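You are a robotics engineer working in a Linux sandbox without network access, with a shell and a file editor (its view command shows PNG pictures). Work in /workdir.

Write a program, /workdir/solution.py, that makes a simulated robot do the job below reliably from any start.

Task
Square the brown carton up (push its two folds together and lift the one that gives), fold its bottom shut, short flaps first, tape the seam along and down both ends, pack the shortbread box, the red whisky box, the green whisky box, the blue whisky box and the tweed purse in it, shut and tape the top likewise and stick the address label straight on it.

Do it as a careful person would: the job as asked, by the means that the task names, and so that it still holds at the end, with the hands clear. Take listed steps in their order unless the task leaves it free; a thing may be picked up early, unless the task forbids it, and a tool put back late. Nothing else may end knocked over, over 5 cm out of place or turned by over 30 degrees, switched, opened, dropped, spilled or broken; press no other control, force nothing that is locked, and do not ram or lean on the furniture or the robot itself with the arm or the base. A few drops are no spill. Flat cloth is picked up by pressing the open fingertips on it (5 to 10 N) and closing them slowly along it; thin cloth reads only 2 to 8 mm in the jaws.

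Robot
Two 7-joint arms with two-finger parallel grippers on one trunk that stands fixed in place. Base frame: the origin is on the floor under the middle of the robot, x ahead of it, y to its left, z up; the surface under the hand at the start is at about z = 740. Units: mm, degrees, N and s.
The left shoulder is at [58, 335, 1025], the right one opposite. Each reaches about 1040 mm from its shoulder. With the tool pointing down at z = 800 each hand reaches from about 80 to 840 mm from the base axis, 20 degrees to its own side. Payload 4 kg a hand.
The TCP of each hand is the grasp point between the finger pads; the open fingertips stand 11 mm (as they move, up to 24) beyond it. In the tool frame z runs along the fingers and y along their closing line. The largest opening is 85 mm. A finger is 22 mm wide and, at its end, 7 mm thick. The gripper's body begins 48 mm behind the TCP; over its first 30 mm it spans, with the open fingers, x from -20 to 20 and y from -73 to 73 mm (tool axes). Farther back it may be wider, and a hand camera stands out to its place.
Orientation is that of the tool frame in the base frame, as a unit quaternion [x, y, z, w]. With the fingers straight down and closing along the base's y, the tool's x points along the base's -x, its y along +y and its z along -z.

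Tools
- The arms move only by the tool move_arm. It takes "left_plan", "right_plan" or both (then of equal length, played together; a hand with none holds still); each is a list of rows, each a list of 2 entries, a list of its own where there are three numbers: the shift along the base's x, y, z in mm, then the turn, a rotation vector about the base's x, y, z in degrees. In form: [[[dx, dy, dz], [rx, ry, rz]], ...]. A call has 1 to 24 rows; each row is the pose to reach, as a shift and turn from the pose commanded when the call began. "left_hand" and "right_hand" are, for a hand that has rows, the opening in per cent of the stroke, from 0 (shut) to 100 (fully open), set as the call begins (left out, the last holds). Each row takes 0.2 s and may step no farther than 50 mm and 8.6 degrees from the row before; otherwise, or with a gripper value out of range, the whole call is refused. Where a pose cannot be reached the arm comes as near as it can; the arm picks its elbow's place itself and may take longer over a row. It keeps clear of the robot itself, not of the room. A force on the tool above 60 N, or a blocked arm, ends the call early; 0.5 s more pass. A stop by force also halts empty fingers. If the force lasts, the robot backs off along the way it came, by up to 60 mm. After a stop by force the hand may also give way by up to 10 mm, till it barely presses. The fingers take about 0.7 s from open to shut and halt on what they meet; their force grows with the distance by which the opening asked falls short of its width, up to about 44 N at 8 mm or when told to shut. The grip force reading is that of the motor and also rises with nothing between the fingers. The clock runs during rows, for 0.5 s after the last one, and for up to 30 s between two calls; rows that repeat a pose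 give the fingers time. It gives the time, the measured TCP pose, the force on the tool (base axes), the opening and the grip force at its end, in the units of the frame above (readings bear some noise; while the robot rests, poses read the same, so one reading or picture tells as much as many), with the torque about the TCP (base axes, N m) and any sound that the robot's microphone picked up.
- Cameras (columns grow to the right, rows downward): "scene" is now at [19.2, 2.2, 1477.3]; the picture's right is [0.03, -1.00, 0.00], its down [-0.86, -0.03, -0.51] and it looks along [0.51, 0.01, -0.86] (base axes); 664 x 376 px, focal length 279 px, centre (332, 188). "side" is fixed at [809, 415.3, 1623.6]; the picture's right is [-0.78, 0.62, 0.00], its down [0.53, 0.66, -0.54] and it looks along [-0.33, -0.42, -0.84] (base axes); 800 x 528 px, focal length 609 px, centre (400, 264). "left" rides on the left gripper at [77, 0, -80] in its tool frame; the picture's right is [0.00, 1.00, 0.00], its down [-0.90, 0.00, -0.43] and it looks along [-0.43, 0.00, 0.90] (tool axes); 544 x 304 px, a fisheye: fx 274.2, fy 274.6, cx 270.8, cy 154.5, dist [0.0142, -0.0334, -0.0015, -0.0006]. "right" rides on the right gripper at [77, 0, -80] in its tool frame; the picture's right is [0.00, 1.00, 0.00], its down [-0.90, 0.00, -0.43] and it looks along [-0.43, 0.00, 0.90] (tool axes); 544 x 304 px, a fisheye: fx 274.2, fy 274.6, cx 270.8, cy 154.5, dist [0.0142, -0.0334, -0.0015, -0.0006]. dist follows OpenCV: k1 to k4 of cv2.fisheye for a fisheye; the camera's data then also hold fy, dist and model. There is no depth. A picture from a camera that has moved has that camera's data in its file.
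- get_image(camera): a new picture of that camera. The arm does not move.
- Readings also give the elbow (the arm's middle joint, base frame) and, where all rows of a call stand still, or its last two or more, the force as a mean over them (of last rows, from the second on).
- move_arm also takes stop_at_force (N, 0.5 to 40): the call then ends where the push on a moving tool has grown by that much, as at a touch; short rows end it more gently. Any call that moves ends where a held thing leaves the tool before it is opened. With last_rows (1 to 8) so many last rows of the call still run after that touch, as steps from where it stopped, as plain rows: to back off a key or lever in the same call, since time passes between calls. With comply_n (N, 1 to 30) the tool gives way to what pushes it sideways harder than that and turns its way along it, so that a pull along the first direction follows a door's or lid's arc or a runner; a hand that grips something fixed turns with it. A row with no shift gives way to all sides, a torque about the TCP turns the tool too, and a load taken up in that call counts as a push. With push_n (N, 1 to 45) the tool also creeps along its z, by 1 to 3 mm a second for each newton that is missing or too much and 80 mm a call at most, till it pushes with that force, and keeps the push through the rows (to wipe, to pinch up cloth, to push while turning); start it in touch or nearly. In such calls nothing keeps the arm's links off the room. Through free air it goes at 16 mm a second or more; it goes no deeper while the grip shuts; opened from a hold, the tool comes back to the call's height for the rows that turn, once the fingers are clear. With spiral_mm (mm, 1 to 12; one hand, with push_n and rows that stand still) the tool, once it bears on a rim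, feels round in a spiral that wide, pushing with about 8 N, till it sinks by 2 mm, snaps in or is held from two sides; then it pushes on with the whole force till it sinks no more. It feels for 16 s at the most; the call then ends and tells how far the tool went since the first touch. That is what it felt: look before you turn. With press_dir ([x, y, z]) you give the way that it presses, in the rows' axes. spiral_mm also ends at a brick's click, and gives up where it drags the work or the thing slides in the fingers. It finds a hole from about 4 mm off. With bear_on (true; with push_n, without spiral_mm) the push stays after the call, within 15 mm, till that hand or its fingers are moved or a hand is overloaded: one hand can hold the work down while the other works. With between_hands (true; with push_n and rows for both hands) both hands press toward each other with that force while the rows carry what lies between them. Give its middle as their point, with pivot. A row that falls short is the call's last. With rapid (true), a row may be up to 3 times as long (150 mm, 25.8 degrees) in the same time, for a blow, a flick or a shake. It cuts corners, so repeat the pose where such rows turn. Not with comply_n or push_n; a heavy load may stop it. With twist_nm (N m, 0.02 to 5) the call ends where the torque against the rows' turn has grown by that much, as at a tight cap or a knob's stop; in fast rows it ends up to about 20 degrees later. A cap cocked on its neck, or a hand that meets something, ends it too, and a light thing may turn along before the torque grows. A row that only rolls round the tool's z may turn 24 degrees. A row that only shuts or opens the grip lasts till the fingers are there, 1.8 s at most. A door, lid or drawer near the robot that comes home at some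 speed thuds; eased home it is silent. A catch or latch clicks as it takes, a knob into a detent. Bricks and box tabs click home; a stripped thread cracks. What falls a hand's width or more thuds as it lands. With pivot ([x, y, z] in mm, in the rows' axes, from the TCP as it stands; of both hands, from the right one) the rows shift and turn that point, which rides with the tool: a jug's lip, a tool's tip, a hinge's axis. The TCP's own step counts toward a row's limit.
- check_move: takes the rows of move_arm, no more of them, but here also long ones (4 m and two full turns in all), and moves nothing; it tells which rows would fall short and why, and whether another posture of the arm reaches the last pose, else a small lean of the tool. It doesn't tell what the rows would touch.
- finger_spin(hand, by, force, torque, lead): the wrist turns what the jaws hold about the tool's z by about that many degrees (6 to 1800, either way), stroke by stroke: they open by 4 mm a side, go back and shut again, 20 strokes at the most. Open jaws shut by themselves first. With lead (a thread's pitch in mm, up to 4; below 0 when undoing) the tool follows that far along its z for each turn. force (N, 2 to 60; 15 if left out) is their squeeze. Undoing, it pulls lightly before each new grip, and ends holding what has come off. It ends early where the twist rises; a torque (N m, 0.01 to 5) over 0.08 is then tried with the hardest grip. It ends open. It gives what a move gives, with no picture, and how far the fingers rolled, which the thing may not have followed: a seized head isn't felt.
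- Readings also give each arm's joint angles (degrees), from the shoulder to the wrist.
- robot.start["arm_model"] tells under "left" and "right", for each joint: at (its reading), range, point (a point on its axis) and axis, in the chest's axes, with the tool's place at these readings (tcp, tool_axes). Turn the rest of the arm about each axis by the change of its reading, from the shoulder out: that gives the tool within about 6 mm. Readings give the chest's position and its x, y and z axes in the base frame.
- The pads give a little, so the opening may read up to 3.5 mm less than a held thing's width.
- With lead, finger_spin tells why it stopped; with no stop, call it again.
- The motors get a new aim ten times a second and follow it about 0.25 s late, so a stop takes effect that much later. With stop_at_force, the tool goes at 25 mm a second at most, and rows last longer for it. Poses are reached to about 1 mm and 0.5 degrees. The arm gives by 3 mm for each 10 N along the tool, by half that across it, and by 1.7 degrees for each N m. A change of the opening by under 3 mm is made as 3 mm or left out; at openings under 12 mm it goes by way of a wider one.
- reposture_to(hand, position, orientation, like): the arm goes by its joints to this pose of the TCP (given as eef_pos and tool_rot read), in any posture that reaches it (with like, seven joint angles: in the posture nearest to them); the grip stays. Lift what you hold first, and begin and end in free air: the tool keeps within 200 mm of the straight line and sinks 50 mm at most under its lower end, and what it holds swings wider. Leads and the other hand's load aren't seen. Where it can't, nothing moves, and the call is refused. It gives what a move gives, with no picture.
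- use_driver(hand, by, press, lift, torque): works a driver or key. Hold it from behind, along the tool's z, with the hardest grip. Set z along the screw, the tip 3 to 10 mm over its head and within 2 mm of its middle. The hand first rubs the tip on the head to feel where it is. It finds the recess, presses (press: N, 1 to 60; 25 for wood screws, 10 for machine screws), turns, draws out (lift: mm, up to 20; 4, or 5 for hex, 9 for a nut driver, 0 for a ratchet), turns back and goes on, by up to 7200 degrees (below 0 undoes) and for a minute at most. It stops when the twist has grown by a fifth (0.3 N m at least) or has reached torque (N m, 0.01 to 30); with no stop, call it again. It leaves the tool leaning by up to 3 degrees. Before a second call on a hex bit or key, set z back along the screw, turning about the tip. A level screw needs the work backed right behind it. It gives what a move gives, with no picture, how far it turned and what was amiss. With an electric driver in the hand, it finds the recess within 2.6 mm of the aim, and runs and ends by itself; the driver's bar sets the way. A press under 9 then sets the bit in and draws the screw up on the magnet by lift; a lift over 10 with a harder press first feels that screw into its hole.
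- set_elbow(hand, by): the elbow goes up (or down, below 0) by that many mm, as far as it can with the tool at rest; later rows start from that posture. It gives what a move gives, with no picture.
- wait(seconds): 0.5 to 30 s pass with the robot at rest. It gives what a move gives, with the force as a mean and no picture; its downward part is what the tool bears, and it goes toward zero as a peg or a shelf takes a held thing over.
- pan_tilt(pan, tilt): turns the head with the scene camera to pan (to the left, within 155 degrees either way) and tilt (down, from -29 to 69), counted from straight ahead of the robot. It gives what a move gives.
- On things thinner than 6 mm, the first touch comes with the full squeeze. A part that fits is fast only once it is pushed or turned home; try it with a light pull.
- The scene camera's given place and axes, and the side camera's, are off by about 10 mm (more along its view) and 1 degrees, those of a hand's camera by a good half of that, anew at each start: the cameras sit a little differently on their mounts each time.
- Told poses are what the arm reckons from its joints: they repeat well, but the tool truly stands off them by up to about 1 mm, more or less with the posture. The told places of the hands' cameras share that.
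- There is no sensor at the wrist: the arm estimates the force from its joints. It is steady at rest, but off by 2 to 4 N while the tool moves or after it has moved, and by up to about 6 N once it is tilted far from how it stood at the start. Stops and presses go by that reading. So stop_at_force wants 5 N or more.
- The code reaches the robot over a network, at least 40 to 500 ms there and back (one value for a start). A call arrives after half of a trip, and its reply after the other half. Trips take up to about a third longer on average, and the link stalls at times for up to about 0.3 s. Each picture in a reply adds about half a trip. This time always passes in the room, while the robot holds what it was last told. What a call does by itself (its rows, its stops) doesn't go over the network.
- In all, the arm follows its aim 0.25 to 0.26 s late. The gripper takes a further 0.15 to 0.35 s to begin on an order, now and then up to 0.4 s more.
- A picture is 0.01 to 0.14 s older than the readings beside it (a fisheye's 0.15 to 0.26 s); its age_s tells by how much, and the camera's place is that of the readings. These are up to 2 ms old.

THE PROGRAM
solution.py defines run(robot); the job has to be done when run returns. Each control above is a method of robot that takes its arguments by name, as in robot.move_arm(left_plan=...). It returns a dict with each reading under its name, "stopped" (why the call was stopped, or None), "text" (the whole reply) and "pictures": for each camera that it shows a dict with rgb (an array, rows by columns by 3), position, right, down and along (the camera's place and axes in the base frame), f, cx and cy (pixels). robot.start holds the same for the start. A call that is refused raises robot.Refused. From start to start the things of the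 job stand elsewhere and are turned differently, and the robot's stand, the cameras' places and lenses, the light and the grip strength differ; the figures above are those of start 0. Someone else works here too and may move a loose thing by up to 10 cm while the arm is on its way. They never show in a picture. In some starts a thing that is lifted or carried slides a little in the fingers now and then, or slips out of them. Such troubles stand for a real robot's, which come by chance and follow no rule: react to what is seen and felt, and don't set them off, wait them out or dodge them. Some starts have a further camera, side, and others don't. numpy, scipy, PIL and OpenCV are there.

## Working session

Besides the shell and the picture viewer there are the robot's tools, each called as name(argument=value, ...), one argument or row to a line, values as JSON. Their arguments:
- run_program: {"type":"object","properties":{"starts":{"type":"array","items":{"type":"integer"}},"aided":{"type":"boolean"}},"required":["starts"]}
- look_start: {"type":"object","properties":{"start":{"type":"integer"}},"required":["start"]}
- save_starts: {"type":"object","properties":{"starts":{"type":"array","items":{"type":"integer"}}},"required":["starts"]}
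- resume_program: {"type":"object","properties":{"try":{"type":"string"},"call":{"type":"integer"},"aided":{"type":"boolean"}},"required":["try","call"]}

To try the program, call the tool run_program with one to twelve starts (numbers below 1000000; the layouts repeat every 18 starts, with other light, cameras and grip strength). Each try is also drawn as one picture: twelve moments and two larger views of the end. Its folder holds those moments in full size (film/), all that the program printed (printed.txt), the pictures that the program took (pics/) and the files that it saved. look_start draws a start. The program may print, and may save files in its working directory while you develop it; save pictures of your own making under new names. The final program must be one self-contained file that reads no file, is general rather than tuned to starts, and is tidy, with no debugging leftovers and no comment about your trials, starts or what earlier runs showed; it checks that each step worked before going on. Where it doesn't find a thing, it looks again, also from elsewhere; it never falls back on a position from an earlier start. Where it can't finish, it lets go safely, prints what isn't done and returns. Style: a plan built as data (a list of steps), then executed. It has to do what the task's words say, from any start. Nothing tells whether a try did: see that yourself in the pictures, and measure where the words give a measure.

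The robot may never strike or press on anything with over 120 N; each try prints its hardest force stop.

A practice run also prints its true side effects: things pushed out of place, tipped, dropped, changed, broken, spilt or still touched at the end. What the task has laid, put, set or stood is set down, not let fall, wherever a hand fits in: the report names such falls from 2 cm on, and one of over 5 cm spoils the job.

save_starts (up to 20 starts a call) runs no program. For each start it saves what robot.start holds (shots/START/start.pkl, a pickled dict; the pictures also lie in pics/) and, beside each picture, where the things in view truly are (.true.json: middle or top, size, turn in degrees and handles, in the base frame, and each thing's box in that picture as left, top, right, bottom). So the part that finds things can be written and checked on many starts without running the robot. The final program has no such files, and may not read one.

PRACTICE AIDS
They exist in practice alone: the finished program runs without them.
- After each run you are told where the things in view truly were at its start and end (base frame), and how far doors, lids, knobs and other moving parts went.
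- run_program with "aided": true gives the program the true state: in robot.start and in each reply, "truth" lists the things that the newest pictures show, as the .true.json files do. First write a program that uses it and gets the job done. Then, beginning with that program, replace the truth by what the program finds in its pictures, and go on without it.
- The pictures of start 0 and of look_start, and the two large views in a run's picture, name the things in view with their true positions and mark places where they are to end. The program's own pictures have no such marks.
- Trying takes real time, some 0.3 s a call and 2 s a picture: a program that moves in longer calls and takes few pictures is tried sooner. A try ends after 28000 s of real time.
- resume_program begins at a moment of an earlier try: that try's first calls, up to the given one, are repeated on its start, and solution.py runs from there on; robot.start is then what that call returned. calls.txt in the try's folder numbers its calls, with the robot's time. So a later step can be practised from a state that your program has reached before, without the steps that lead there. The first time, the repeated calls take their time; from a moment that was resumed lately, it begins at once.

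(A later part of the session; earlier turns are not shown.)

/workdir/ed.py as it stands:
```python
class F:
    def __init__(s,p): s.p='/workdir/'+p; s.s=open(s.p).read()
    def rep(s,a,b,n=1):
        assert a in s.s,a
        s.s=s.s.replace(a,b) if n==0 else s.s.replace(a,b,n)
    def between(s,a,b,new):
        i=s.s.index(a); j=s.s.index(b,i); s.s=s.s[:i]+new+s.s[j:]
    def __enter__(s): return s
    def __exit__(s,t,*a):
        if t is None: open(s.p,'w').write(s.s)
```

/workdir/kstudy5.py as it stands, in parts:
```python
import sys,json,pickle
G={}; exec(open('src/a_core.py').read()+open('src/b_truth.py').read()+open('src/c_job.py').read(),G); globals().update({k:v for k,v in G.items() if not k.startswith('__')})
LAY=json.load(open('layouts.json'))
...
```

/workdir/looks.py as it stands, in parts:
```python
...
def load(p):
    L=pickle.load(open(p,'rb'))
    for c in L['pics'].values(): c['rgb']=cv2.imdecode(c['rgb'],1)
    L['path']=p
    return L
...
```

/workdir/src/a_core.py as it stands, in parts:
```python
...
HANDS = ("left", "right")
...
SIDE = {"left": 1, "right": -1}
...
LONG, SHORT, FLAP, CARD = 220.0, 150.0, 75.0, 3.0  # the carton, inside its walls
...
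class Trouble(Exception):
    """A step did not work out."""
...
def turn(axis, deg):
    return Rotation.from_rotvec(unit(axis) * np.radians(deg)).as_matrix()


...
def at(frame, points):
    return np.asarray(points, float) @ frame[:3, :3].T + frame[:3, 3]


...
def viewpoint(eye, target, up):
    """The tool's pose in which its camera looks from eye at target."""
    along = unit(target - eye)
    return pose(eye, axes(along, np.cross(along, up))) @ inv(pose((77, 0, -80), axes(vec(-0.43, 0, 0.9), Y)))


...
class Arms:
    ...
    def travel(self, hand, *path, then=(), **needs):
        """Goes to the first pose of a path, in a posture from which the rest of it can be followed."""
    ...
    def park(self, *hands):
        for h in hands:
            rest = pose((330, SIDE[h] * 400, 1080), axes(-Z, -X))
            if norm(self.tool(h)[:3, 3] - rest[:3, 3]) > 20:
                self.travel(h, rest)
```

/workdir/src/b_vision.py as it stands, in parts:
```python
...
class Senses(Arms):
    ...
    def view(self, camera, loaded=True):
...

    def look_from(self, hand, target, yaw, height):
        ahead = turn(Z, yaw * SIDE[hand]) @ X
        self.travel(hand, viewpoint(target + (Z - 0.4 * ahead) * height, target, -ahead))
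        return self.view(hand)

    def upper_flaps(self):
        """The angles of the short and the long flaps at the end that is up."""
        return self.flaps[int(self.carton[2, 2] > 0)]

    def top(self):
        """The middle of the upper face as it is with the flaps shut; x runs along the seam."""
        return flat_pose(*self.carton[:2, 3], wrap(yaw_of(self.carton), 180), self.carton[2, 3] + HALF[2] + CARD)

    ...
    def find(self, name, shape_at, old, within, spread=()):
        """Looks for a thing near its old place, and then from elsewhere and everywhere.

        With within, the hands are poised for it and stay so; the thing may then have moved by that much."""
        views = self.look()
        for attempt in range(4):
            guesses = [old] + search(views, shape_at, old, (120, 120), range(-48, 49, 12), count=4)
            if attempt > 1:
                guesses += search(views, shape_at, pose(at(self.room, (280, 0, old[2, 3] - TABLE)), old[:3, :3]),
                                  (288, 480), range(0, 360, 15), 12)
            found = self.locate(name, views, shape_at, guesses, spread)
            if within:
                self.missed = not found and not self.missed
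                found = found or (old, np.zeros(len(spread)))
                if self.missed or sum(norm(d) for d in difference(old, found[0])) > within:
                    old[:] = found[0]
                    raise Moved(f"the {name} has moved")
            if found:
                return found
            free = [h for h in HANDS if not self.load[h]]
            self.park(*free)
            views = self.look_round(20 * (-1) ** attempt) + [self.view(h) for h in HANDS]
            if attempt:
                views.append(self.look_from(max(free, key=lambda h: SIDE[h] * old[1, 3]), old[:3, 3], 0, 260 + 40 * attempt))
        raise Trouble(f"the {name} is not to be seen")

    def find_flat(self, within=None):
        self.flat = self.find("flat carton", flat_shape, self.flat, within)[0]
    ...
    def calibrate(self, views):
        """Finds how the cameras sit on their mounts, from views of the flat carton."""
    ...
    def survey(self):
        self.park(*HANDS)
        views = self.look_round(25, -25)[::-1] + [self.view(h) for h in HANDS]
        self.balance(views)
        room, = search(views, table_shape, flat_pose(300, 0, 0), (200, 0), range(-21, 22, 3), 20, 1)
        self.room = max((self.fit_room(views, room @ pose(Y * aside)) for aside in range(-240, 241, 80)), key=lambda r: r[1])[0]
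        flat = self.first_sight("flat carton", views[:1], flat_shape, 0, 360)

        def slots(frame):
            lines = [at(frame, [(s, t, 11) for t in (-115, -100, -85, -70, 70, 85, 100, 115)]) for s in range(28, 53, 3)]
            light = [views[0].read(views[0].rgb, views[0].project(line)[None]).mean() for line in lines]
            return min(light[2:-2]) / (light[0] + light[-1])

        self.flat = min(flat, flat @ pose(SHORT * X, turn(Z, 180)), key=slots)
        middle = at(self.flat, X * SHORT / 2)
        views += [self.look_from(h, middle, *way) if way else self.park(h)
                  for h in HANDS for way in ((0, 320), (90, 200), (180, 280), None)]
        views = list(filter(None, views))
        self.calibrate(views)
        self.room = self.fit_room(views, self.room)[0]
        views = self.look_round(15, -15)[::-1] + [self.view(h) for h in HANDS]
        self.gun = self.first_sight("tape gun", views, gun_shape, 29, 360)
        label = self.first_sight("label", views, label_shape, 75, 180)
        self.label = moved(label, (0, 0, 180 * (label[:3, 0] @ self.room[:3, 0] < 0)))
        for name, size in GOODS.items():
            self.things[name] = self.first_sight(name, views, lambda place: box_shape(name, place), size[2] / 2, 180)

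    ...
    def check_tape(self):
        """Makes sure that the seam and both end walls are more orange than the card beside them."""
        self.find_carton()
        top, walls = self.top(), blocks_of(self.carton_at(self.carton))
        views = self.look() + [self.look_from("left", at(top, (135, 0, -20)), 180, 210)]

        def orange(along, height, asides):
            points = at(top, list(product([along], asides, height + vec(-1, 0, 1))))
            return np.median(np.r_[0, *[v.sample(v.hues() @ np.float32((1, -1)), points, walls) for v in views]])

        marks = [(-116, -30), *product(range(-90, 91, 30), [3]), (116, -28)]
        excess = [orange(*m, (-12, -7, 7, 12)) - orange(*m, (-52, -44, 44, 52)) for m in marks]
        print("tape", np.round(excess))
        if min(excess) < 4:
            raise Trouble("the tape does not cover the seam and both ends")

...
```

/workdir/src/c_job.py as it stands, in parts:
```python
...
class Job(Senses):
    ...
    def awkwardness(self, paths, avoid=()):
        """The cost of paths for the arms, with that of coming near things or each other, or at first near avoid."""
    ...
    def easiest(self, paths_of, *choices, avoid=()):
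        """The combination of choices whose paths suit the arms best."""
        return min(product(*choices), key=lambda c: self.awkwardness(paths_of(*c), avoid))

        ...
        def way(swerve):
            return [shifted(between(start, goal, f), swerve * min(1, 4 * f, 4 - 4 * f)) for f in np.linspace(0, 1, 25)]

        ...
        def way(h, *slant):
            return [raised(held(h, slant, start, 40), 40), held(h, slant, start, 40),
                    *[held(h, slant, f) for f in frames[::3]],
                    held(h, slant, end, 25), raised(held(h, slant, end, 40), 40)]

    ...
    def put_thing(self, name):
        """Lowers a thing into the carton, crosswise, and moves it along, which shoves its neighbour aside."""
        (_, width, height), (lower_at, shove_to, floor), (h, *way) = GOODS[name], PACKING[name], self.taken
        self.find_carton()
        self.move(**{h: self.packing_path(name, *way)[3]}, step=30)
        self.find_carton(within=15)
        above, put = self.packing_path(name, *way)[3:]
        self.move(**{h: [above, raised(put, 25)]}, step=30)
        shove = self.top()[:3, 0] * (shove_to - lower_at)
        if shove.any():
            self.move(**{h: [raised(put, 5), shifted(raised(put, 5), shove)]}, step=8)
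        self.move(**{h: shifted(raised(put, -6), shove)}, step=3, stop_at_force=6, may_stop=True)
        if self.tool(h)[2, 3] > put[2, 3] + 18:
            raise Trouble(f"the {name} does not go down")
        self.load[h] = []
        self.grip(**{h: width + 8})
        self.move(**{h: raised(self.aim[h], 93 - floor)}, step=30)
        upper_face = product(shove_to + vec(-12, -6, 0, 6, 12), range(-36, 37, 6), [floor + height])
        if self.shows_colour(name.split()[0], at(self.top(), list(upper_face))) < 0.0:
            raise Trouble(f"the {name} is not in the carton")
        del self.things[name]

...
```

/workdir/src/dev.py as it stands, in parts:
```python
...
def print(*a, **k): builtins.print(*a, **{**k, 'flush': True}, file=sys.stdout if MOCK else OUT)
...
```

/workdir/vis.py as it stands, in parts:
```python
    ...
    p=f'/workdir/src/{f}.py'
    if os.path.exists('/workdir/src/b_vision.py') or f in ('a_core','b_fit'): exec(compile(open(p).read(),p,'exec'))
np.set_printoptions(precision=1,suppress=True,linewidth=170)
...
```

```bash
cd /workdir && cat src/dev.py mk.py mock2.sh lg.sh; cat dev.json
```

```text
import json, pickle, os, traceback
np.set_printoptions(precision=1, suppress=True, linewidth=170)
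import builtins
say = builtins.print
def print(*a, **k): builtins.print(*a, **{**k, 'flush': True}, file=sys.stdout if MOCK else OUT)
import sys
OUT = open('out.txt', 'w')
CFG = json.load(open('/workdir/dev.json'))


class Counting:
    def __init__(s, robot, n): s.r, s.n, s.start, s.Refused = robot, n, robot.start, robot.Refused
    def __getattr__(s, k):
        def call(**kw):
            r = getattr(s.r, k)(**kw)
            s.n += 1; s.last = r
            return r
        return call


def tr(reply):
    out = []
    for t in reply.get('truth', []):
        n = t['name']
        if CFG.get('goods') and n[:3] in ('sho', 'whi', 'twe') and t['centre'][2] > 700 and 'conn' not in n: out.append(f"{n[0]}{t['centre']}y{t['yaw']:.0f}t{t['tilt']}")
        if CFG.get('label') and 'label' in n: out.append(f"{n[:3]}{t['centre']}y{t['yaw']:.0f}t{t['tilt']}s{t['size']}")
        if CFG.get('label'): continue
        if not (n.startswith('brown carton') or 'tape' in n): continue
        n = n.replace('brown carton', 'C').replace(' flap', '').replace('bottom', 'b').replace('top', 't')
        if 'now' in t:
            if n[-1] in CFG.get('flaps', 'b') or 'wall' in n: out.append(f"{n[2].upper()}{n[-1] if 'wall' not in n else 'w'}{t['now']:.0f}")
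        elif n == 'C': out.append(f"C{t['centre']}y{t['yaw']:.0f}t{t['tilt']}")
        elif n == 'C inside': pass
        elif 'gun' in n: out.append(f"G{t['centre']}y{t['yaw']:.0f}t{t['tilt']}") if CFG.get('gun') else None
        else: out.append(str(t))
    return ' '.join(sorted(out)).replace('.0', '').replace(', ', ',')


def ints(v): return ','.join(str(int(round(x))) for x in v)


def report(s):
    l = s.state
    ex = [t.split('; the commanded')[0] for t in l['text'].split('\n') if t and not t.startswith(('time', 'left_', 'right_', 'chest', 'head', 'stops so')) and 'joints allow' not in t]
    line = f"{s.robot.n} " + ' '.join(f"{h[0]}{ints(l[h + '_eef_pos'])} F{ints(l[h + '_ft_force'])} w{l[h + '_grip_width']:.0f}" for h in HANDS) + ' ' + tr(l)
    LOG.write(line + ' ' + str(ex or '') + ' q ' + ints(s.joints('left')) + ' ' + ints(s.joints('right')) + '\n'); LOG.flush()
    if ex and CFG.get('loud', 1): print(s.robot.n, [e[:110] for e in ex])


def snap(s, *cams):
    for c in cams:
        try: s.robot.get_image(camera=c)
        except s.robot.Refused: pass


Arms.report = report
Arms.snap = snap
_rate = Arms.rate
def rate(s, hand, path, **kw):
    q, c = _rate(s, hand, path, **kw)
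    QUIET or LOG.write(f'  rate {hand} {c[0]:.0f}\n')
    return q, c
Arms.rate = rate
_route = Arms.route
def route(s, hand, goal):
    r = _route(s, hand, goal)
    if r is None:
        for q in (s.joints(hand), goal):
            c, rad = arm_balls(hand, q, s.load[hand]); D = np.array([distance_to([b], c) - rad for b in OWN_BODY + s.obstacles()])
            LOG.write(f'  NOROUTE {hand} q {ints(q)} gap {s.clearance(hand, q):.0f} static {D.min():.0f} at {np.unravel_index(D.argmin(), D.shape)}\n'.replace('np.int64', ''))
    return r
Arms.route = route
_easiest = Job.easiest
def easiest(s, paths_of, *choices, avoid=()):
    global QUIET
    QUIET = True
    r = sorted((round(s.awkwardness(paths_of(*c), avoid)), c) for c in product(*choices))
    QUIET = False
    LOG.write('  easiest ' + ' '.join(f"{a}:{[round(v) if isinstance(v, (float, np.floating)) else v for v in c]}".replace(' ', '') for a, c in r[:9]) + '\n')
    return r[0][1]
Job.easiest = easiest
QUIET = False
SKIP = ('robot', 'state', 'obstacles', 'random')


def true_pose(name, T, j):
    get = lambda n: [t for t in T if t['name'] == n]
    for c in get('brown carton')[:1]:
        if name == 'flat carton': return flat_pose(*c['centre'][:2], c['yaw'])
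        if name == 'carton':
            old = j.carton; new = pose(old[:3, 3], turn(Z, wrap(c['yaw'] - yaw_of(old), 180) * (abs(old[2, 0]) < .5)) @ old[:3, :3])
            n = new[:3, 1] * np.sign(new[:3, 1] @ (old[:3, 3] - c['centre']))
            new[:2, 3] = (c['centre'] + n * 76.5 + new[:3, 0] * 75 * cos(j.corner))[:2]; return new
    for c in get('red tape gun')[:name == 'tape gun']: return flat_pose(*c['centre'][:2], c['yaw']) @ pose((142, -51, 29))
    for c in get('address label')[:name == 'label']: return flat_pose(*c['centre'][:2], c['yaw'] + 90, 815)
    if name in GOODS:
        for t in [t for t in T if t['name'] in name and norm(j.things[name][:3, 3] - t['centre']) < 40][:1]: return flat_pose(*t['centre'][:2], t['yaw'])


SEEN = []
_view = Senses.view
def view(s, camera, loaded=True):
    v = _view(s, camera, loaded)
    if not MOCK: SEEN.append((camera, s.robot.last)); del SEEN[:-3]
    return v
Senses.view = view
_look = Senses.look
def look(s, loaded=True):
    views = _look(s, loaded)
    tag = [f.name for f in traceback.extract_stack()][-3:-1]
    pics = {c: {**r['pictures'][c], 'rgb': cv2.imencode('.png', r['pictures'][c]['rgb'])[1]} for c, r in SEEN}
    pickle.dump(dict(tag=tag, pics=pics, truth=[t for c, r in SEEN for t in r.get('truth', [])], state={k: v for k, v in s.state.items() if k != 'pictures'},
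                     job={k: v for k, v in s.__dict__.items() if k not in SKIP}), open(f'look_{s.robot.n:04d}.pkl', 'wb'))
    return views
Senses.look = look
NOTES = []
def note(s, name, place, values, share, doubt):
    NOTES.append((share, place)); LOG.write(f'  fit {s.robot.n} {name} {ints(place[:3, 3])} y{yaw_of(place):.0f} v{ints(values[:9])} {100 * share:.0f}% d{doubt[:3]}\n')
    if name == 'held gun': print(name, values, round(100 * share), doubt)
Senses.note = note
_find = Senses.find
def find(s, name, shape_at, old, within, spread=()):
    NOTES.clear(); was = old.copy()
    try: return _find(s, name, shape_at, old, within, spread)
    finally:
        share, new = max(NOTES, key=lambda n: n[0]); T = true_pose(name, [t for c, r in SEEN for t in r.get('truth', [])], s)
        off = lambda a, b: np.r_[(a - b)[:2, 3], wrap(difference(b, a)[1][2], 180)]
        e = off(new, new if T is None else T)
        if share < .62 or norm(e) > 4.5 or norm(off(new, was)) > 14: print(f'[{s.robot.n} {name} {100 * share:.0f}% by {ints(off(new, was))} err {ints(e)}]', end=' ')
Senses.find = find
NAMES = 'survey square bottomup short1 lengthwise long1 tape1 onside upright spread pack1 pack2 pack3 pack4 pack5 shut2 place2 tape2 place3 label check3'.split()
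assert len(NAMES) == len(PLAN)


def traced(f):
    def g(job, *a):
        LOG.write(f'-- {f.__name__} {job.robot.n}\n')
        try: f(job, *a)
        except Exception as e: print('!!', job.robot.n, [f'{x.name}:{x.lineno}' for x in traceback.extract_tb(e.__traceback__)][1:3], end=' '); raise
    return g


def run(robot):
    global LOG
    LOG = open('log.txt', 'w', buffering=1)
    cv2.setNumThreads(1)
    job = Job(Counting(robot, CFG.get('call', 0)))
    first = 0
    if CFG.get('state'):
        job.__dict__.update(pickle.load(open(CFG['state'], 'rb')))
        first = (NAMES + ['END']).index(CFG['from'])
    if CFG.get('pre'): exec(open(CFG['pre']).read(), {**globals(), 'job': job})
    for name, (step, *actions) in list(zip(NAMES + ['END'], PLAN + [('',)]))[first:]:
        pickle.dump({k: v for k, v in job.__dict__.items() if k not in SKIP}, open(f'st_{name}.pkl', 'wb'))
        print(f'\n== {name} from call {job.robot.n} t={job.state["time"]:.1f}'); LOG.write(f'== {name} {job.robot.n}\n')
        if name == CFG.get('stop'): break
        if not carry_out(job, name, [(traced(f), *a) for f, *a in actions]):
            say('FAILED', name); job.snap('side', 'scene'); carry_out(job, 'let go', [(Job.let_go,)], 2); break
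    if CFG.get('post'): exec(open(CFG['post']).read(), {**globals(), 'job': job})
# mk.py [run:step[>from]] [stop=name] [k=json...]: builds solution.py for development
import sys,json,glob,re,os
cfg={'gun':1,'goods':1,'loud':0,'flaps':'bt'}
open('/workdir/solution.py','w').write('def run(robot): print("BUILD FAILED")\n')
for a in sys.argv[1:]:
    if '=' in a:
        k,v=a.split('=',1)
        try: cfg[k]=json.loads(v)
        except Exception: cfg[k]=v
    else:
        run,step=a.split(':'); step,_,frm=step.partition('>'); run,_,st=run.partition('.'); d=glob.glob(f'/workdir/runs/{int(run):03d}_start{st or "*"}')[0]
        cfg['state']=f'{d}/st_{step}.pkl'; cfg['from']=frm or step
        cfg['call']=int(re.search(rf'== {step} (?:from )?call (\d+)',''.join(open(p).read() for p in (d+'/printed.txt',d+'/out.txt') if os.path.exists(p))).group(1))
        m=re.search(rf'== {step} (?:from )?call \d+ t=([\d.]+)',''.join(open(p).read() for p in (d+'/printed.txt',d+'/out.txt') if os.path.exists(p)))
        if m:
            C=[l.split() for l in open(d+'/calls.txt') if l[0].isdigit()]
            cfg['call']=int(min(C,key=lambda c:(abs(float(c[1])-float(m.group(1))),abs(int(c[0])-cfg['call'])))[0])
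        print('resume',os.path.basename(d),cfg['call'])
json.dump(cfg,open('/workdir/dev.json','w'))
src=['a_core','b_fit','b_vision','c_job','dev']
open('/workdir/solution.py','w').write(''.join(open(f'/workdir/src/{f}.py').read() for f in src))
compile(open('/workdir/solution.py').read(),'solution.py','exec')
#!/bin/bash
export OMP_NUM_THREADS=1 OPENBLAS_NUM_THREADS=1
(D=/tmp/mockA python mock.py 0 1 2 3 4 5 6 7 8 > /tmp/mA.txt 2>&1 &  D=/tmp/mockB python mock.py 9 10 11 12 13 14 15 16 17 > /tmp/mB.txt 2>&1; wait)
cat /tmp/mA.txt /tmp/mB.txt | cut -c1-${1:-420}; cat /tmp/mockA/log.txt /tmp/mockB/log.txt > /tmp/mlog.txt
#!/bin/bash
# lg.sh run[.start] from_call to_call [width] [goods]
r=${1%.*}; s='*'; [[ $1 == *.* ]] && s=${1#*.}
if [ -z "$5" ]; then f='s/ [swt]\[[^ ]*//g; s/ [BFLR][bt]-?[0-9]+//g; s/ [BR]w[0-9]+//g'; elif [ $5 = g ]; then f='s/ G\[[^ ]*//g; s/ [BFLR][btw]-?[0-9]+//g'; else f='s/ [swtG]\[[^ ]*//g'; fi
awk -v a=$2 -v b=$3 '$1>=a && $1<=b && $1 ~ /^[0-9]+$/' runs/$(printf %03d $r)_start$s/log.txt | sed -E "s/ q .*//; $f" | cut -c1-${4:-170}
{"gun": 1, "goods": 1, "loud": 0, "flaps": "bt"}
```

```bash
cd /workdir && python - <<'E'
from ed import F
with F('src/c_job.py') as f:
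    f.rep('list(upper_face))) < 0.0:','list(upper_face))) < 0.12:')
E
python mk.py && time ./mock2.sh 260
```

```text
0 t=401 cpu=17  tape1: TROUBLE Trouble("the fingers have missed the gun's handle") [1318]
1 t=388 cpu=16  tape1: TROUBLE Trouble("the fingers have missed the gun's handle") [1318] bottomup{roomr=12@228b7/8}
2 t=403 cpu=15  tape1: TROUBLE Trouble("the fingers have missed the gun's handle") [1318]
3 t=390 cpu=16  tape1: TROUBLE Trouble("the fingers have missed the gun's handle") [1318] survey{Jl=5@-212j4}
4 t=458 cpu=19  tape1: TROUBLE Trouble("the fingers have missed the gun's handle") [1318] survey{Jr=4@-212j4} square{roomr=0@115b1/8}
5 t=410 cpu=16  tape1: TROUBLE Trouble("the fingers have missed the gun's handle") [1318] bottomup{Jr=2@228j4}
6 t=406 cpu=16  tape1: TROUBLE Trouble("the fingers have missed the gun's handle") [1318]
7 t=412 cpu=17  tape1: TROUBLE Trouble("the fingers have missed the gun's handle") [1318]
8 t=433 cpu=17  tape1: TROUBLE Trouble("the fingers have missed the gun's handle") [1318]
9 t=406 cpu=15  tape1: TROUBLE Trouble("the fingers have missed the gun's handle") [1318]
10 t=412 cpu=16  tape1: TROUBLE Trouble("the fingers have missed the gun's handle") [1318]
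11 t=414 cpu=16  tape1: TROUBLE Trouble("the fingers have missed the gun's handle") [1318]
12 t=406 cpu=17  tape1: TROUBLE Trouble("the fingers have missed the gun's handle") [1318]
13 t=410 cpu=17  tape1: TROUBLE Trouble("the fingers have missed the gun's handle") [1318]
14 t=434 cpu=17  tape1: TROUBLE Trouble("the fingers have missed the gun's handle") [1318]
15 t=412 cpu=16  tape1: TROUBLE Trouble("the fingers have missed the gun's handle") [1318]
16 t=413 cpu=15  tape1: TROUBLE Trouble("the fingers have missed the gun's handle") [1318]
17 t=411 cpu=16  tape1: TROUBLE Trouble("the fingers have missed the gun's handle") [1318]
real	2m31.864s
user	4m54.659s
sys	0m1.824s
```

```bash
cd /workdir && cat mock.py; grep -h "^1[0-9][0-9] " runs/059_start24/log.txt | head -3 | cut -c1-120; grep -A8 "take_gun\|== gun1" runs/054_start10/log.txt | cut -c1-100 | head -20
```

```text
# mock.py [layouts...] : kinematic dry run of solution.py (dev build with truth)
import sys,json,pickle,os,io,contextlib,time
D=os.environ.get('D','/tmp/mock'); os.makedirs(D,exist_ok=True); os.chdir(D)
G={}; exec(compile(open('/workdir/solution.py').read(),'solution.py','exec'),G); globals().update({k:v for k,v in G.items() if not k.startswith('__')})
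LAY=json.load(open('/workdir/layouts.json'))
class Mock:
    class Refused(Exception): pass
    def __init__(s,k):
        s.start=pickle.load(open(f'/workdir/shots/{k}/start.pkl','rb')); s.start['truth']=LAY[str(k)]['truth']
        s.q={h:vec(*s.start[h+'_joint angles']) for h in HANDS}; s.w={h:85 for h in HANDS}; s.t=0; s.job=None; s.worst={}; s.step=''
        s.cmd={h:tool_at(h,s.q[h]) for h in HANDS}; s.start.update(s.reply())
    def reply(s,stopped=None):
        r={'stopped':stopped,'text':'','time':s.t,'pictures':{}}
        for h in HANDS:
            T=tool_at(h,s.q[h]); r.update({h+'_eef_pos':T[:3,3].tolist(),h+'_tool_rot':Rotation.from_matrix(T[:3,:3]).as_quat().tolist(),h+'_joint angles':s.q[h].tolist(),h+'_ft_force':[0,0,0],h+'_torque':[0,0,0],h+'_grip_width':s.w[h],h+'_gripper_force':20})
        return r
    def note(s,tracks):
        n=max(len(t) for t in tracks.values()); T={h:tracks.get(h,np.repeat(s.q[h][None],n,0)) for h in HANDS}
        B={h:arm_balls(h,T[h],s.job.load[h]) for h in HANDS}; w=s.worst.setdefault(s.step,{})
        def put(k,v,x=''):
            if v<w.get(k,1e9): w[k]=v; WH[s.step,k]=str([x.lineno for x in traceback.extract_stack() if x.filename=='solution.py'][0]-OFF)+x
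        D=norm(B['left'][0][:,:,None]-B['right'][0][:,None])-B['left'][1][:,None]-B['right'][1]
        put('arms',min(D[:,:10].min(),D[:,:,:10].min())); put('hands',D[:,:22,:22].min())
        for h in tracks:
            put('J'+h[0],joint_margin(T[h]).min(),'j%d'%(1+np.minimum(T[h]-LOW,HIGH-T[h]).min(0).argmin())); D=np.array([(distance_to([b],B[h][0])-B[h][1]).min(0) for b in s.job.fixed_blocks()[1:]+OWN_BODY]); put('room'+h[0],D.min(),'b%d/%d'%np.unravel_index(D.argmin(),D.shape))
            put('tab'+h[0],(B[h][0][:,:,2]-B[h][1]-TABLE)[:,np.r_[:10,12:len(HAND_BALLS)+10]].min())
    def move_arm(s,**kw):
        tr={}; miss=0
        for h in HANDS:
            if kw.get(h+'_hand') is not None: s.w[h]=max(kw[h+'_hand']*0.85,MOCKW.get(h,0))
            if h+'_plan' not in kw: continue
            rows=[pose(s.cmd[h][:3,3]+d,Rotation.from_rotvec(np.radians(r)).as_matrix()@s.cmd[h][:3,:3]) for d,r in kw[h+'_plan']]
            tr[h],m=follow(h,s.q[h],rows); s.q[h]=tr[h][-1]; s.cmd[h]=rows[-1]; miss=max(miss,m)
        s.t+=0.5+0.2*len(rows); s.note(tr); return s.reply('short' if miss>10 else None)
    def reposture_to(s,hand,position,orientation,like):
        q=vec(*like); s.note({hand:np.linspace(s.q[hand],q,20)}); s.t+=np.abs(q-s.q[hand]).max()/12; s.q[hand]=q; s.cmd[hand]=tool_at(hand,q); return s.reply()
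    def wait(s,seconds): s.t+=seconds; return s.reply()
    def get_image(s,camera): return {'pictures':{camera:{'rgb':np.zeros((4,4,3),np.uint8)}}}
    def pan_tilt(s,**k): return s.reply()
MOCKW={}; WH={}; OFF=open('/workdir/solution.py').read().split('# ---------------------------------------------------------------- the job')[0].count('\n')-2
def press_wall(s,along,height,pitch):
    s.roll((along+13*np.sign(along),height,pitch)); s.roll((along,height,pitch)); return along
Job.press_wall=press_wall
def survey(self):
    lay=LAY[str(K)]; self.room=np.array(lay['room']); get=lambda n:[t for t in lay['truth'] if t['name']==n]
    c=(get("brown carton")+[dict(centre=[506,77],yaw=-111)])[0]; self.flat=flat_pose(*c["centre"][:2],c["yaw"])
    g=get("red tape gun"); g=flat_pose(*g[0]["centre"][:2],g[0]["yaw"]) if g else self.room@pose((225,-290,0)); self.gun=np.array(lay['gun']) if 'gun' in lay else g@pose((142,-51,29))
    l=get("address label")[0]; self.label=flat_pose(*l["centre"][:2],l["yaw"]+90,815); w=sorted(get("whisky box"),key=lambda t:t.get("colour",0))
    self.things={n:flat_pose(*t["centre"][:2],t["yaw"],t["centre"][2]) for n,t in zip(GOODS,get("shortbread box")+w+get("tweed purse"))}
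    self.park(*HANDS)
    for h in HANDS:
        for way in ((0,320),(90,200),(180,280)): self.look_from(h,at(self.flat,(75,0,0)),*way)
        self.park(h)
Senses.survey=survey; PLAN[0]=('',(survey,)); Senses.find=lambda s,n,sh,old,w,spread=():(old,np.zeros(len(spread))); Senses.view=Senses.look=lambda *a,**k:[]
Senses.find_held_gun=lambda s:None; Senses.shows_colour=lambda *a:1
def check_tape(s): s.look_from("left",at(s.top(),(135,0,-20)),180,210)
SUB={Job.check_flaps:lambda *a:None,Job.check_tape:check_tape}
G['LOG']=open('log.txt','w'); G['MOCK']=True
VERB='-v' in sys.argv; only=[a[1:] for a in sys.argv if a[0]=='+']
for k in [int(a) for a in sys.argv[1:] if a.isdigit()] or range(18):
    m=Mock(k); job=Job(Counting(m,0)); m.job=job; out=''; t0=time.process_time()
    K=k
    for name,(_,*acts) in zip(NAMES,PLAN):
        m.step=name; G['LOG'].write(f'== {name}\n')
        try:
            with contextlib.redirect_stdout(G['LOG']): [SUB.get(f,f)(job,*args) for f,*args in acts]
        except Exception as e: out+=f' {name}: TROUBLE {e!r} {[f.lineno for f in traceback.extract_tb(e.__traceback__)][1:]}'; break
    for name,w in m.worst.items():
        bad={a:f'{round(v)}@{WH[name,a]}' for a,v in w.items() if VERB and (not only or name in only) or v<{'h':-15,'J':5,'r':12,'a':5,'t':5}[a[0]]}
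        if bad: out+=f' {name}{bad}'.replace("'",'').replace(': ','=').replace(',','')
    print(k,f't={m.t:.0f} cpu={time.process_time()-t0:.0f}',out,flush=True)
169 l431,81,1042 F0,0,-1 w0 r468,-385,863 F1,-1,-3 w42 Bb49 C[428,97,866]y-170t90 Fb52 G[509,-345,769]y27t0 Lb88 Rb88  q
173 l431,81,1042 F0,0,-1 w0 r468,-385,863 F1,-1,-3 w42 Bb49 C[428,97,866]y-170t90 Fb52 G[509,-345,769]y27t0 Lb88 Rb88  q
174 l431,81,1042 F0,-1,-1 w0 r462,-312,868 F2,-2,-2 w42 Bb49 C[428,97,866]y-170t90 Fb52 G[509,-345,769]y27t0 Lb88 Rb88  
== gun1 160
  rate right 1
  rate right 1
  rate right 18
  rate right 7
  rate right 128
167 l357,189,1044 F-1,0,-2 w0 r366,47,1041 F-3,-1,-1 w42 Bb52 Bw92 C[357,185,866]y-176t90 Fb51 Lb89 
  rate right 1
168 l357,189,1044 F-1,0,-2 w0 r548,-289,976 F-2,0,0 w42 Bb52 C[357,185,866]y-176t90 Fb51 Lb89 Rb89 s
```

```bash
cd /workdir && grep -h "^17[6-9] " runs/059_start24/log.txt | cut -c1-80; python - <<'E'
from ed import F
with F('mock.py') as f:
    f.rep("MOCKW.get(h,0))","22*any(x.name=='take_gun' for x in traceback.extract_stack()))")
E
time ./mock2.sh 230
```

```text
176 l431,81,1042 F0,-1,-1 w0 r748,-310,1078 F-2,4,-1 w42 Bb49 Bw91 C[428,97,866]
177 l431,81,1042 F0,-1,-1 w0 r494,-429,986 F0,0,2 w42 Bb49 C[428,97,866]y-170t90
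178 l431,81,1042 F0,0,-1 w0 r479,-379,858 F0,0,1 w42 Bb49 C[428,97,866]y-170t90 
0 t=1126 cpu=39  tape1{Jr=1@463j4 roomr=3@431b1/15} pack5{rooml=-1@516b9/23}
1 t=1171 cpu=41  bottomup{roomr=12@228b7/8} tape1{Jr=2@463j4 roomr=0@430b1/17}
2 t=1104 cpu=38  upright{roomr=8@228b7/8} pack5{rooml=-26@516b9/23}
3 t=494 cpu=17  tape1: TROUBLE Trouble('the left arm finds no way') [56, 731, 429] survey{Jl=5@-212j4} tape1{roomr=9@431b1/15}
4 t=1184 cpu=41  survey{Jr=4@-212j4} square{roomr=0@115b1/8} upright{roomr=8@228b7/8} pack1{rooml=-8@516b4/23} tape2{roomr=-3@463b8/3}
5 t=1128 cpu=40  bottomup{Jr=2@228j4} tape1{Jr=4@463j4 roomr=-1@431b1/17} upright{Jr=-1@228j4 roomr=11@228b7/8} spread{Jr=-1@297j4}
6 t=506 cpu=18  tape1: TROUBLE Trouble('the left arm finds no way') [56, 731, 429]
7 t=521 cpu=19  tape1: TROUBLE Trouble('the left arm finds no way') [56, 731, 429]
8 t=1180 cpu=43  pack1{roomr=12@516b1/8} pack5{rooml=-6@511b4/13} label{roomr=-3@583b9/22}
9 t=1137 cpu=39  tape1{roomr=3@431b1/26} upright{roomr=11@228b7/8} pack1{rooml=10@516b9/22}
10 t=1140 cpu=39  tape1{Jr=4@463j4 roomr=12@453b2/26} pack5{rooml=-4@516b9/22} tape2{Jr=4@463j4 Jl=3@459j4}
11 t=1140 cpu=41  upright{roomr=6@228b7/9} label{roomr=-6@560b7/16}
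12 t=1180 cpu=41  upright{roomr=11@228b7/8} pack5{rooml=-1@516b9/23} tape2{roomr=9@431b1/17}
13 t=1099 cpu=40  upright{roomr=12@228b7/8} pack1{rooml=-14@510b4/10} pack2{Jl=5@510j4}
14 t=1135 cpu=42  tape1{rooml=7@-212b1/17} onside{rooml=7@228b1/17} upright{roomr=8@228b7/8} pack1{rooml=-4@511b9/13} pack5{rooml=-4@516b9/23} label{roomr=0@583b9/22}
15 t=1156 cpu=40  tape1{Jr=3@463j4 roomr=12@453b2/26} pack1{rooml=-11@516b4/23} label{roomr=0@583b9/22}
16 t=1152 cpu=40  upright{roomr=8@228b7/8}
17 t=1152 cpu=39  upright{Jr=3@228j4 roomr=8@228b7/8} spread{Jr=3@297j4} pack5{rooml=-17@516b9/23}
real	6m4.223s
user	10m53.803s
sys	0m3.351s
```

```bash
cd /workdir && python - <<'E'
from ed import F
with F('src/b_vision.py') as f:
    f.between('    def look_from(','    def upper_flaps', '''    def look_from(self, hand, target, height, *yaws):
        """A hand's view down on a target, in the direction among the yaws that suits its arm best."""
        poses = [viewpoint(target + (Z - 0.4 * ahead) * height, target, -ahead)
                 for ahead in (turn(Z, yaw * SIDE[hand]) @ X for yaw in yaws)]
        self.travel(hand, min(poses, key=lambda p: self.awkwardness({hand: [p]})))
        return self.view(hand)

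''')
    f.rep('old[:3, 3], 0, 260 + 40 * attempt))','old[:3, 3], 260 + 40 * attempt, 0, -45, 45))')
    f.rep('((0, 320), (90, 200), (180, 280), None)','((320, 0), (200, 90), (280, 180, 165, -165), None)')
    f.rep('at(top, (135, 0, -20)), 180, 210)','at(top, (135, 0, -20)), 210, 180, 155, -155, 130, -130)')
with F('mock.py') as f:
    f.rep('((0,320),(90,200),(180,280))','((320,0),(200,90),(280,180,165,-165))'); f.rep('(135,0,-20)),180,210)','(135,0,-20)),210,180,155,-155,130,-130)')
E
sed -n 36,50p src/b_vision.py; python mk.py; OMP_NUM_THREADS=1 python mock.py 3 6 7 14 | cut -c1-220
```

```text
            views.append(self.view("scene"))
        return views

    def look_from(self, hand, target, height, *yaws):
        """A hand's view down on a target, in the direction among the yaws that suits its arm best."""
        poses = [viewpoint(target + (Z - 0.4 * ahead) * height, target, -ahead)
                 for ahead in (turn(Z, yaw * SIDE[hand]) @ X for yaw in yaws)]
        self.travel(hand, min(poses, key=lambda p: self.awkwardness({hand: [p]})))
        return self.view(hand)

    def upper_flaps(self):
        """The angles of the short and the long flaps at the end that is up."""
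        return self.flaps[int(self.carton[2, 2] > 0)]

    def top(self):
3 t=497 cpu=18  tape1: TROUBLE Trouble('the left arm finds no way') [56, 733, 429] tape1{roomr=9@431b1/15}
6 t=1126 cpu=41  tape1{Jl=0@-212j4} onside{Jl=0@228j4} pack5{rooml=-41@516b9/23}
7 t=523 cpu=19  tape1: TROUBLE Trouble('the left arm finds no way') [56, 733, 429]
14 t=1135 cpu=42  upright{roomr=8@228b7/8} pack1{rooml=-4@511b9/12} pack5{rooml=-4@516b9/23} label{roomr=0@583b9/22}
```

```bash
cd /workdir && grep -B8 -m2 NOROUTE /tmp/mock/log.txt | cut -c1-160; grep -n "rate left" /tmp/mock/log.txt | awk '{if ($4>300) print}' | head -20; python - <<'E'
import json,numpy as np
L=json.load(open('/workdir/layouts.json'))
for k in L: r=np.array(L[k]['room']); print(k,r[:2,3].round(),round(np.degrees(np.arctan2(r[1,0],r[0,0]))),end='; ')
E
```

```text
115 l465,132,1044 F0,0,0 w0 r538,-186,768 F0,0,0 w42   q -33,7,-49,111,-23,42,-98 28,60,28,70,154,-76,8
116 l465,132,1044 F0,0,0 w0 r538,-186,768 F0,0,0 w22   q -33,7,-49,111,-23,42,-98 28,60,28,70,154,-76,8
117 l465,132,1044 F0,0,0 w0 r527,-76,958 F0,0,0 w22   q -33,7,-49,111,-23,42,-98 5,53,6,70,126,-96,31
  rate right 37
  rate right 0
118 l465,132,1044 F0,0,0 w0 r644,-86,1014 F0,0,0 w22   q -33,7,-49,111,-23,42,-98 -5,53,1,72,106,-86,-17
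119 l465,132,1044 F0,0,0 w0 r581,-21,1189 F0,0,0 w22   q -33,7,-49,111,-23,42,-98 -13,55,-30,79,96,-91,-57
  rate right 37
  NOROUTE right q -13,55,-30,79,96,-91,-57 gap -2 static -2 at ((22), (22))
  NOROUTE right q -3,84,-36,27,107,-83,-103 gap 16 static 16 at ((22), (22))
206:  rate left 10000
207:  rate left 10000
208:  rate left 10000
209:  rate left 10000
210:  rate left 10000
211:  rate left 10000
434:  rate left 10000
436:  rate left 10000
438:  rate left 10000
986:  rate left 10000
987:  rate left 10000
988:  rate left 10000
989:  rate left 10000
990:  rate left 10000
991:  rate left 10000
0 [258. -50.] -4; 1 [252.   9.] -5; 2 [319. 133.] 3; 3 [369. -93.] -7; 4 [274. 127.] 4; 5 [260.  32.] -4; 6 [310. -45.] 0; 7 [310. -83.] -5; 8 [327.  70.] -6; 9 [366.  72.] -4; 10 [201.  93.] -1; 11 [292.  62.] 2; 12 [248. -79.] 5; 13 [259.  18.] 3; 14 [323. 100.] 6; 15 [299. -13.] -6; 16 [284.  98.] 4; 17 [251.  65.] 4; 
```

```bash
cd /workdir && python - <<'E'
from ed import F
with F('src/b_vision.py') as f:
    f.between('    def look_from(','    def upper_flaps', '''    def look_from(self, target, *choices):
        """A view down on a target, by the hand and from the height, direction and slant that suit the arms best."""
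        def paths(hand, height, yaw, slant=0.4):
            ahead = turn(Z, yaw * SIDE[hand]) @ X
            return {hand: [viewpoint(target + (Z - slant * ahead) * height, target, -ahead)]}

        (hand, path), = paths(*self.easiest(paths, *choices)).items()
        self.park(HANDS[hand == "left"])
        self.travel(hand, *path)
        return self.view(hand)

''')
    f.between('views.append(self.look_from(max(free','        raise Trouble(f"the {name} is not to be seen")\n\n    def find_flat','views.append(self.look_from(old[:3, 3], free, [260 + 40 * attempt], (0, -45, 45)))\n')
    f.between('        middle = at(self.flat, X * SHORT / 2)','        self.calibrate(views)','''        views += [self.look_from(at(self.flat, X * SHORT / 2), [h], [height], yaws)
                  for h in HANDS for height, *yaws in ((320, 0), (200, 90), (280, 180, 165, -165))]
        self.park(*HANDS)
''')
    f.rep('self.look_from("left", at(top, (135, 0, -20)), 210, 180, 155, -155, 130, -130)','self.look_from(at(top, (135, 0, -20)), HANDS, [190], (180, 150, -150), (0.35, 0.2))')
with F('mock.py') as f:
    f.rep('self.look_from(h,at(self.flat,(75,0,0)),*way)','self.look_from(at(self.flat,(75,0,0)),[h],way[:1],way[1:])'); f.rep('s.look_from("left",at(s.top(),(135,0,-20)),210,180,155,-155,130,-130)','s.look_from(at(s.top(),(135,0,-20)),HANDS,[190],(180,150,-150),(.35,.2))')
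E
python mk.py; OMP_NUM_THREADS=1 python mock.py 3 6 7 9 | cut -c1-220
```

```text
3 t=1180 cpu=40  tape1{roomr=9@431b1/15} pack5{rooml=-5@516b4/23}
6 t=1108 cpu=39  pack5{rooml=-41@516b9/23} tape2{roomr=10@431b7/8}
7 t=1222 cpu=44  label{roomr=-4@583b9/22}
9 t=1144 cpu=42  upright{roomr=11@228b7/8} pack1{rooml=10@516b9/22}
```

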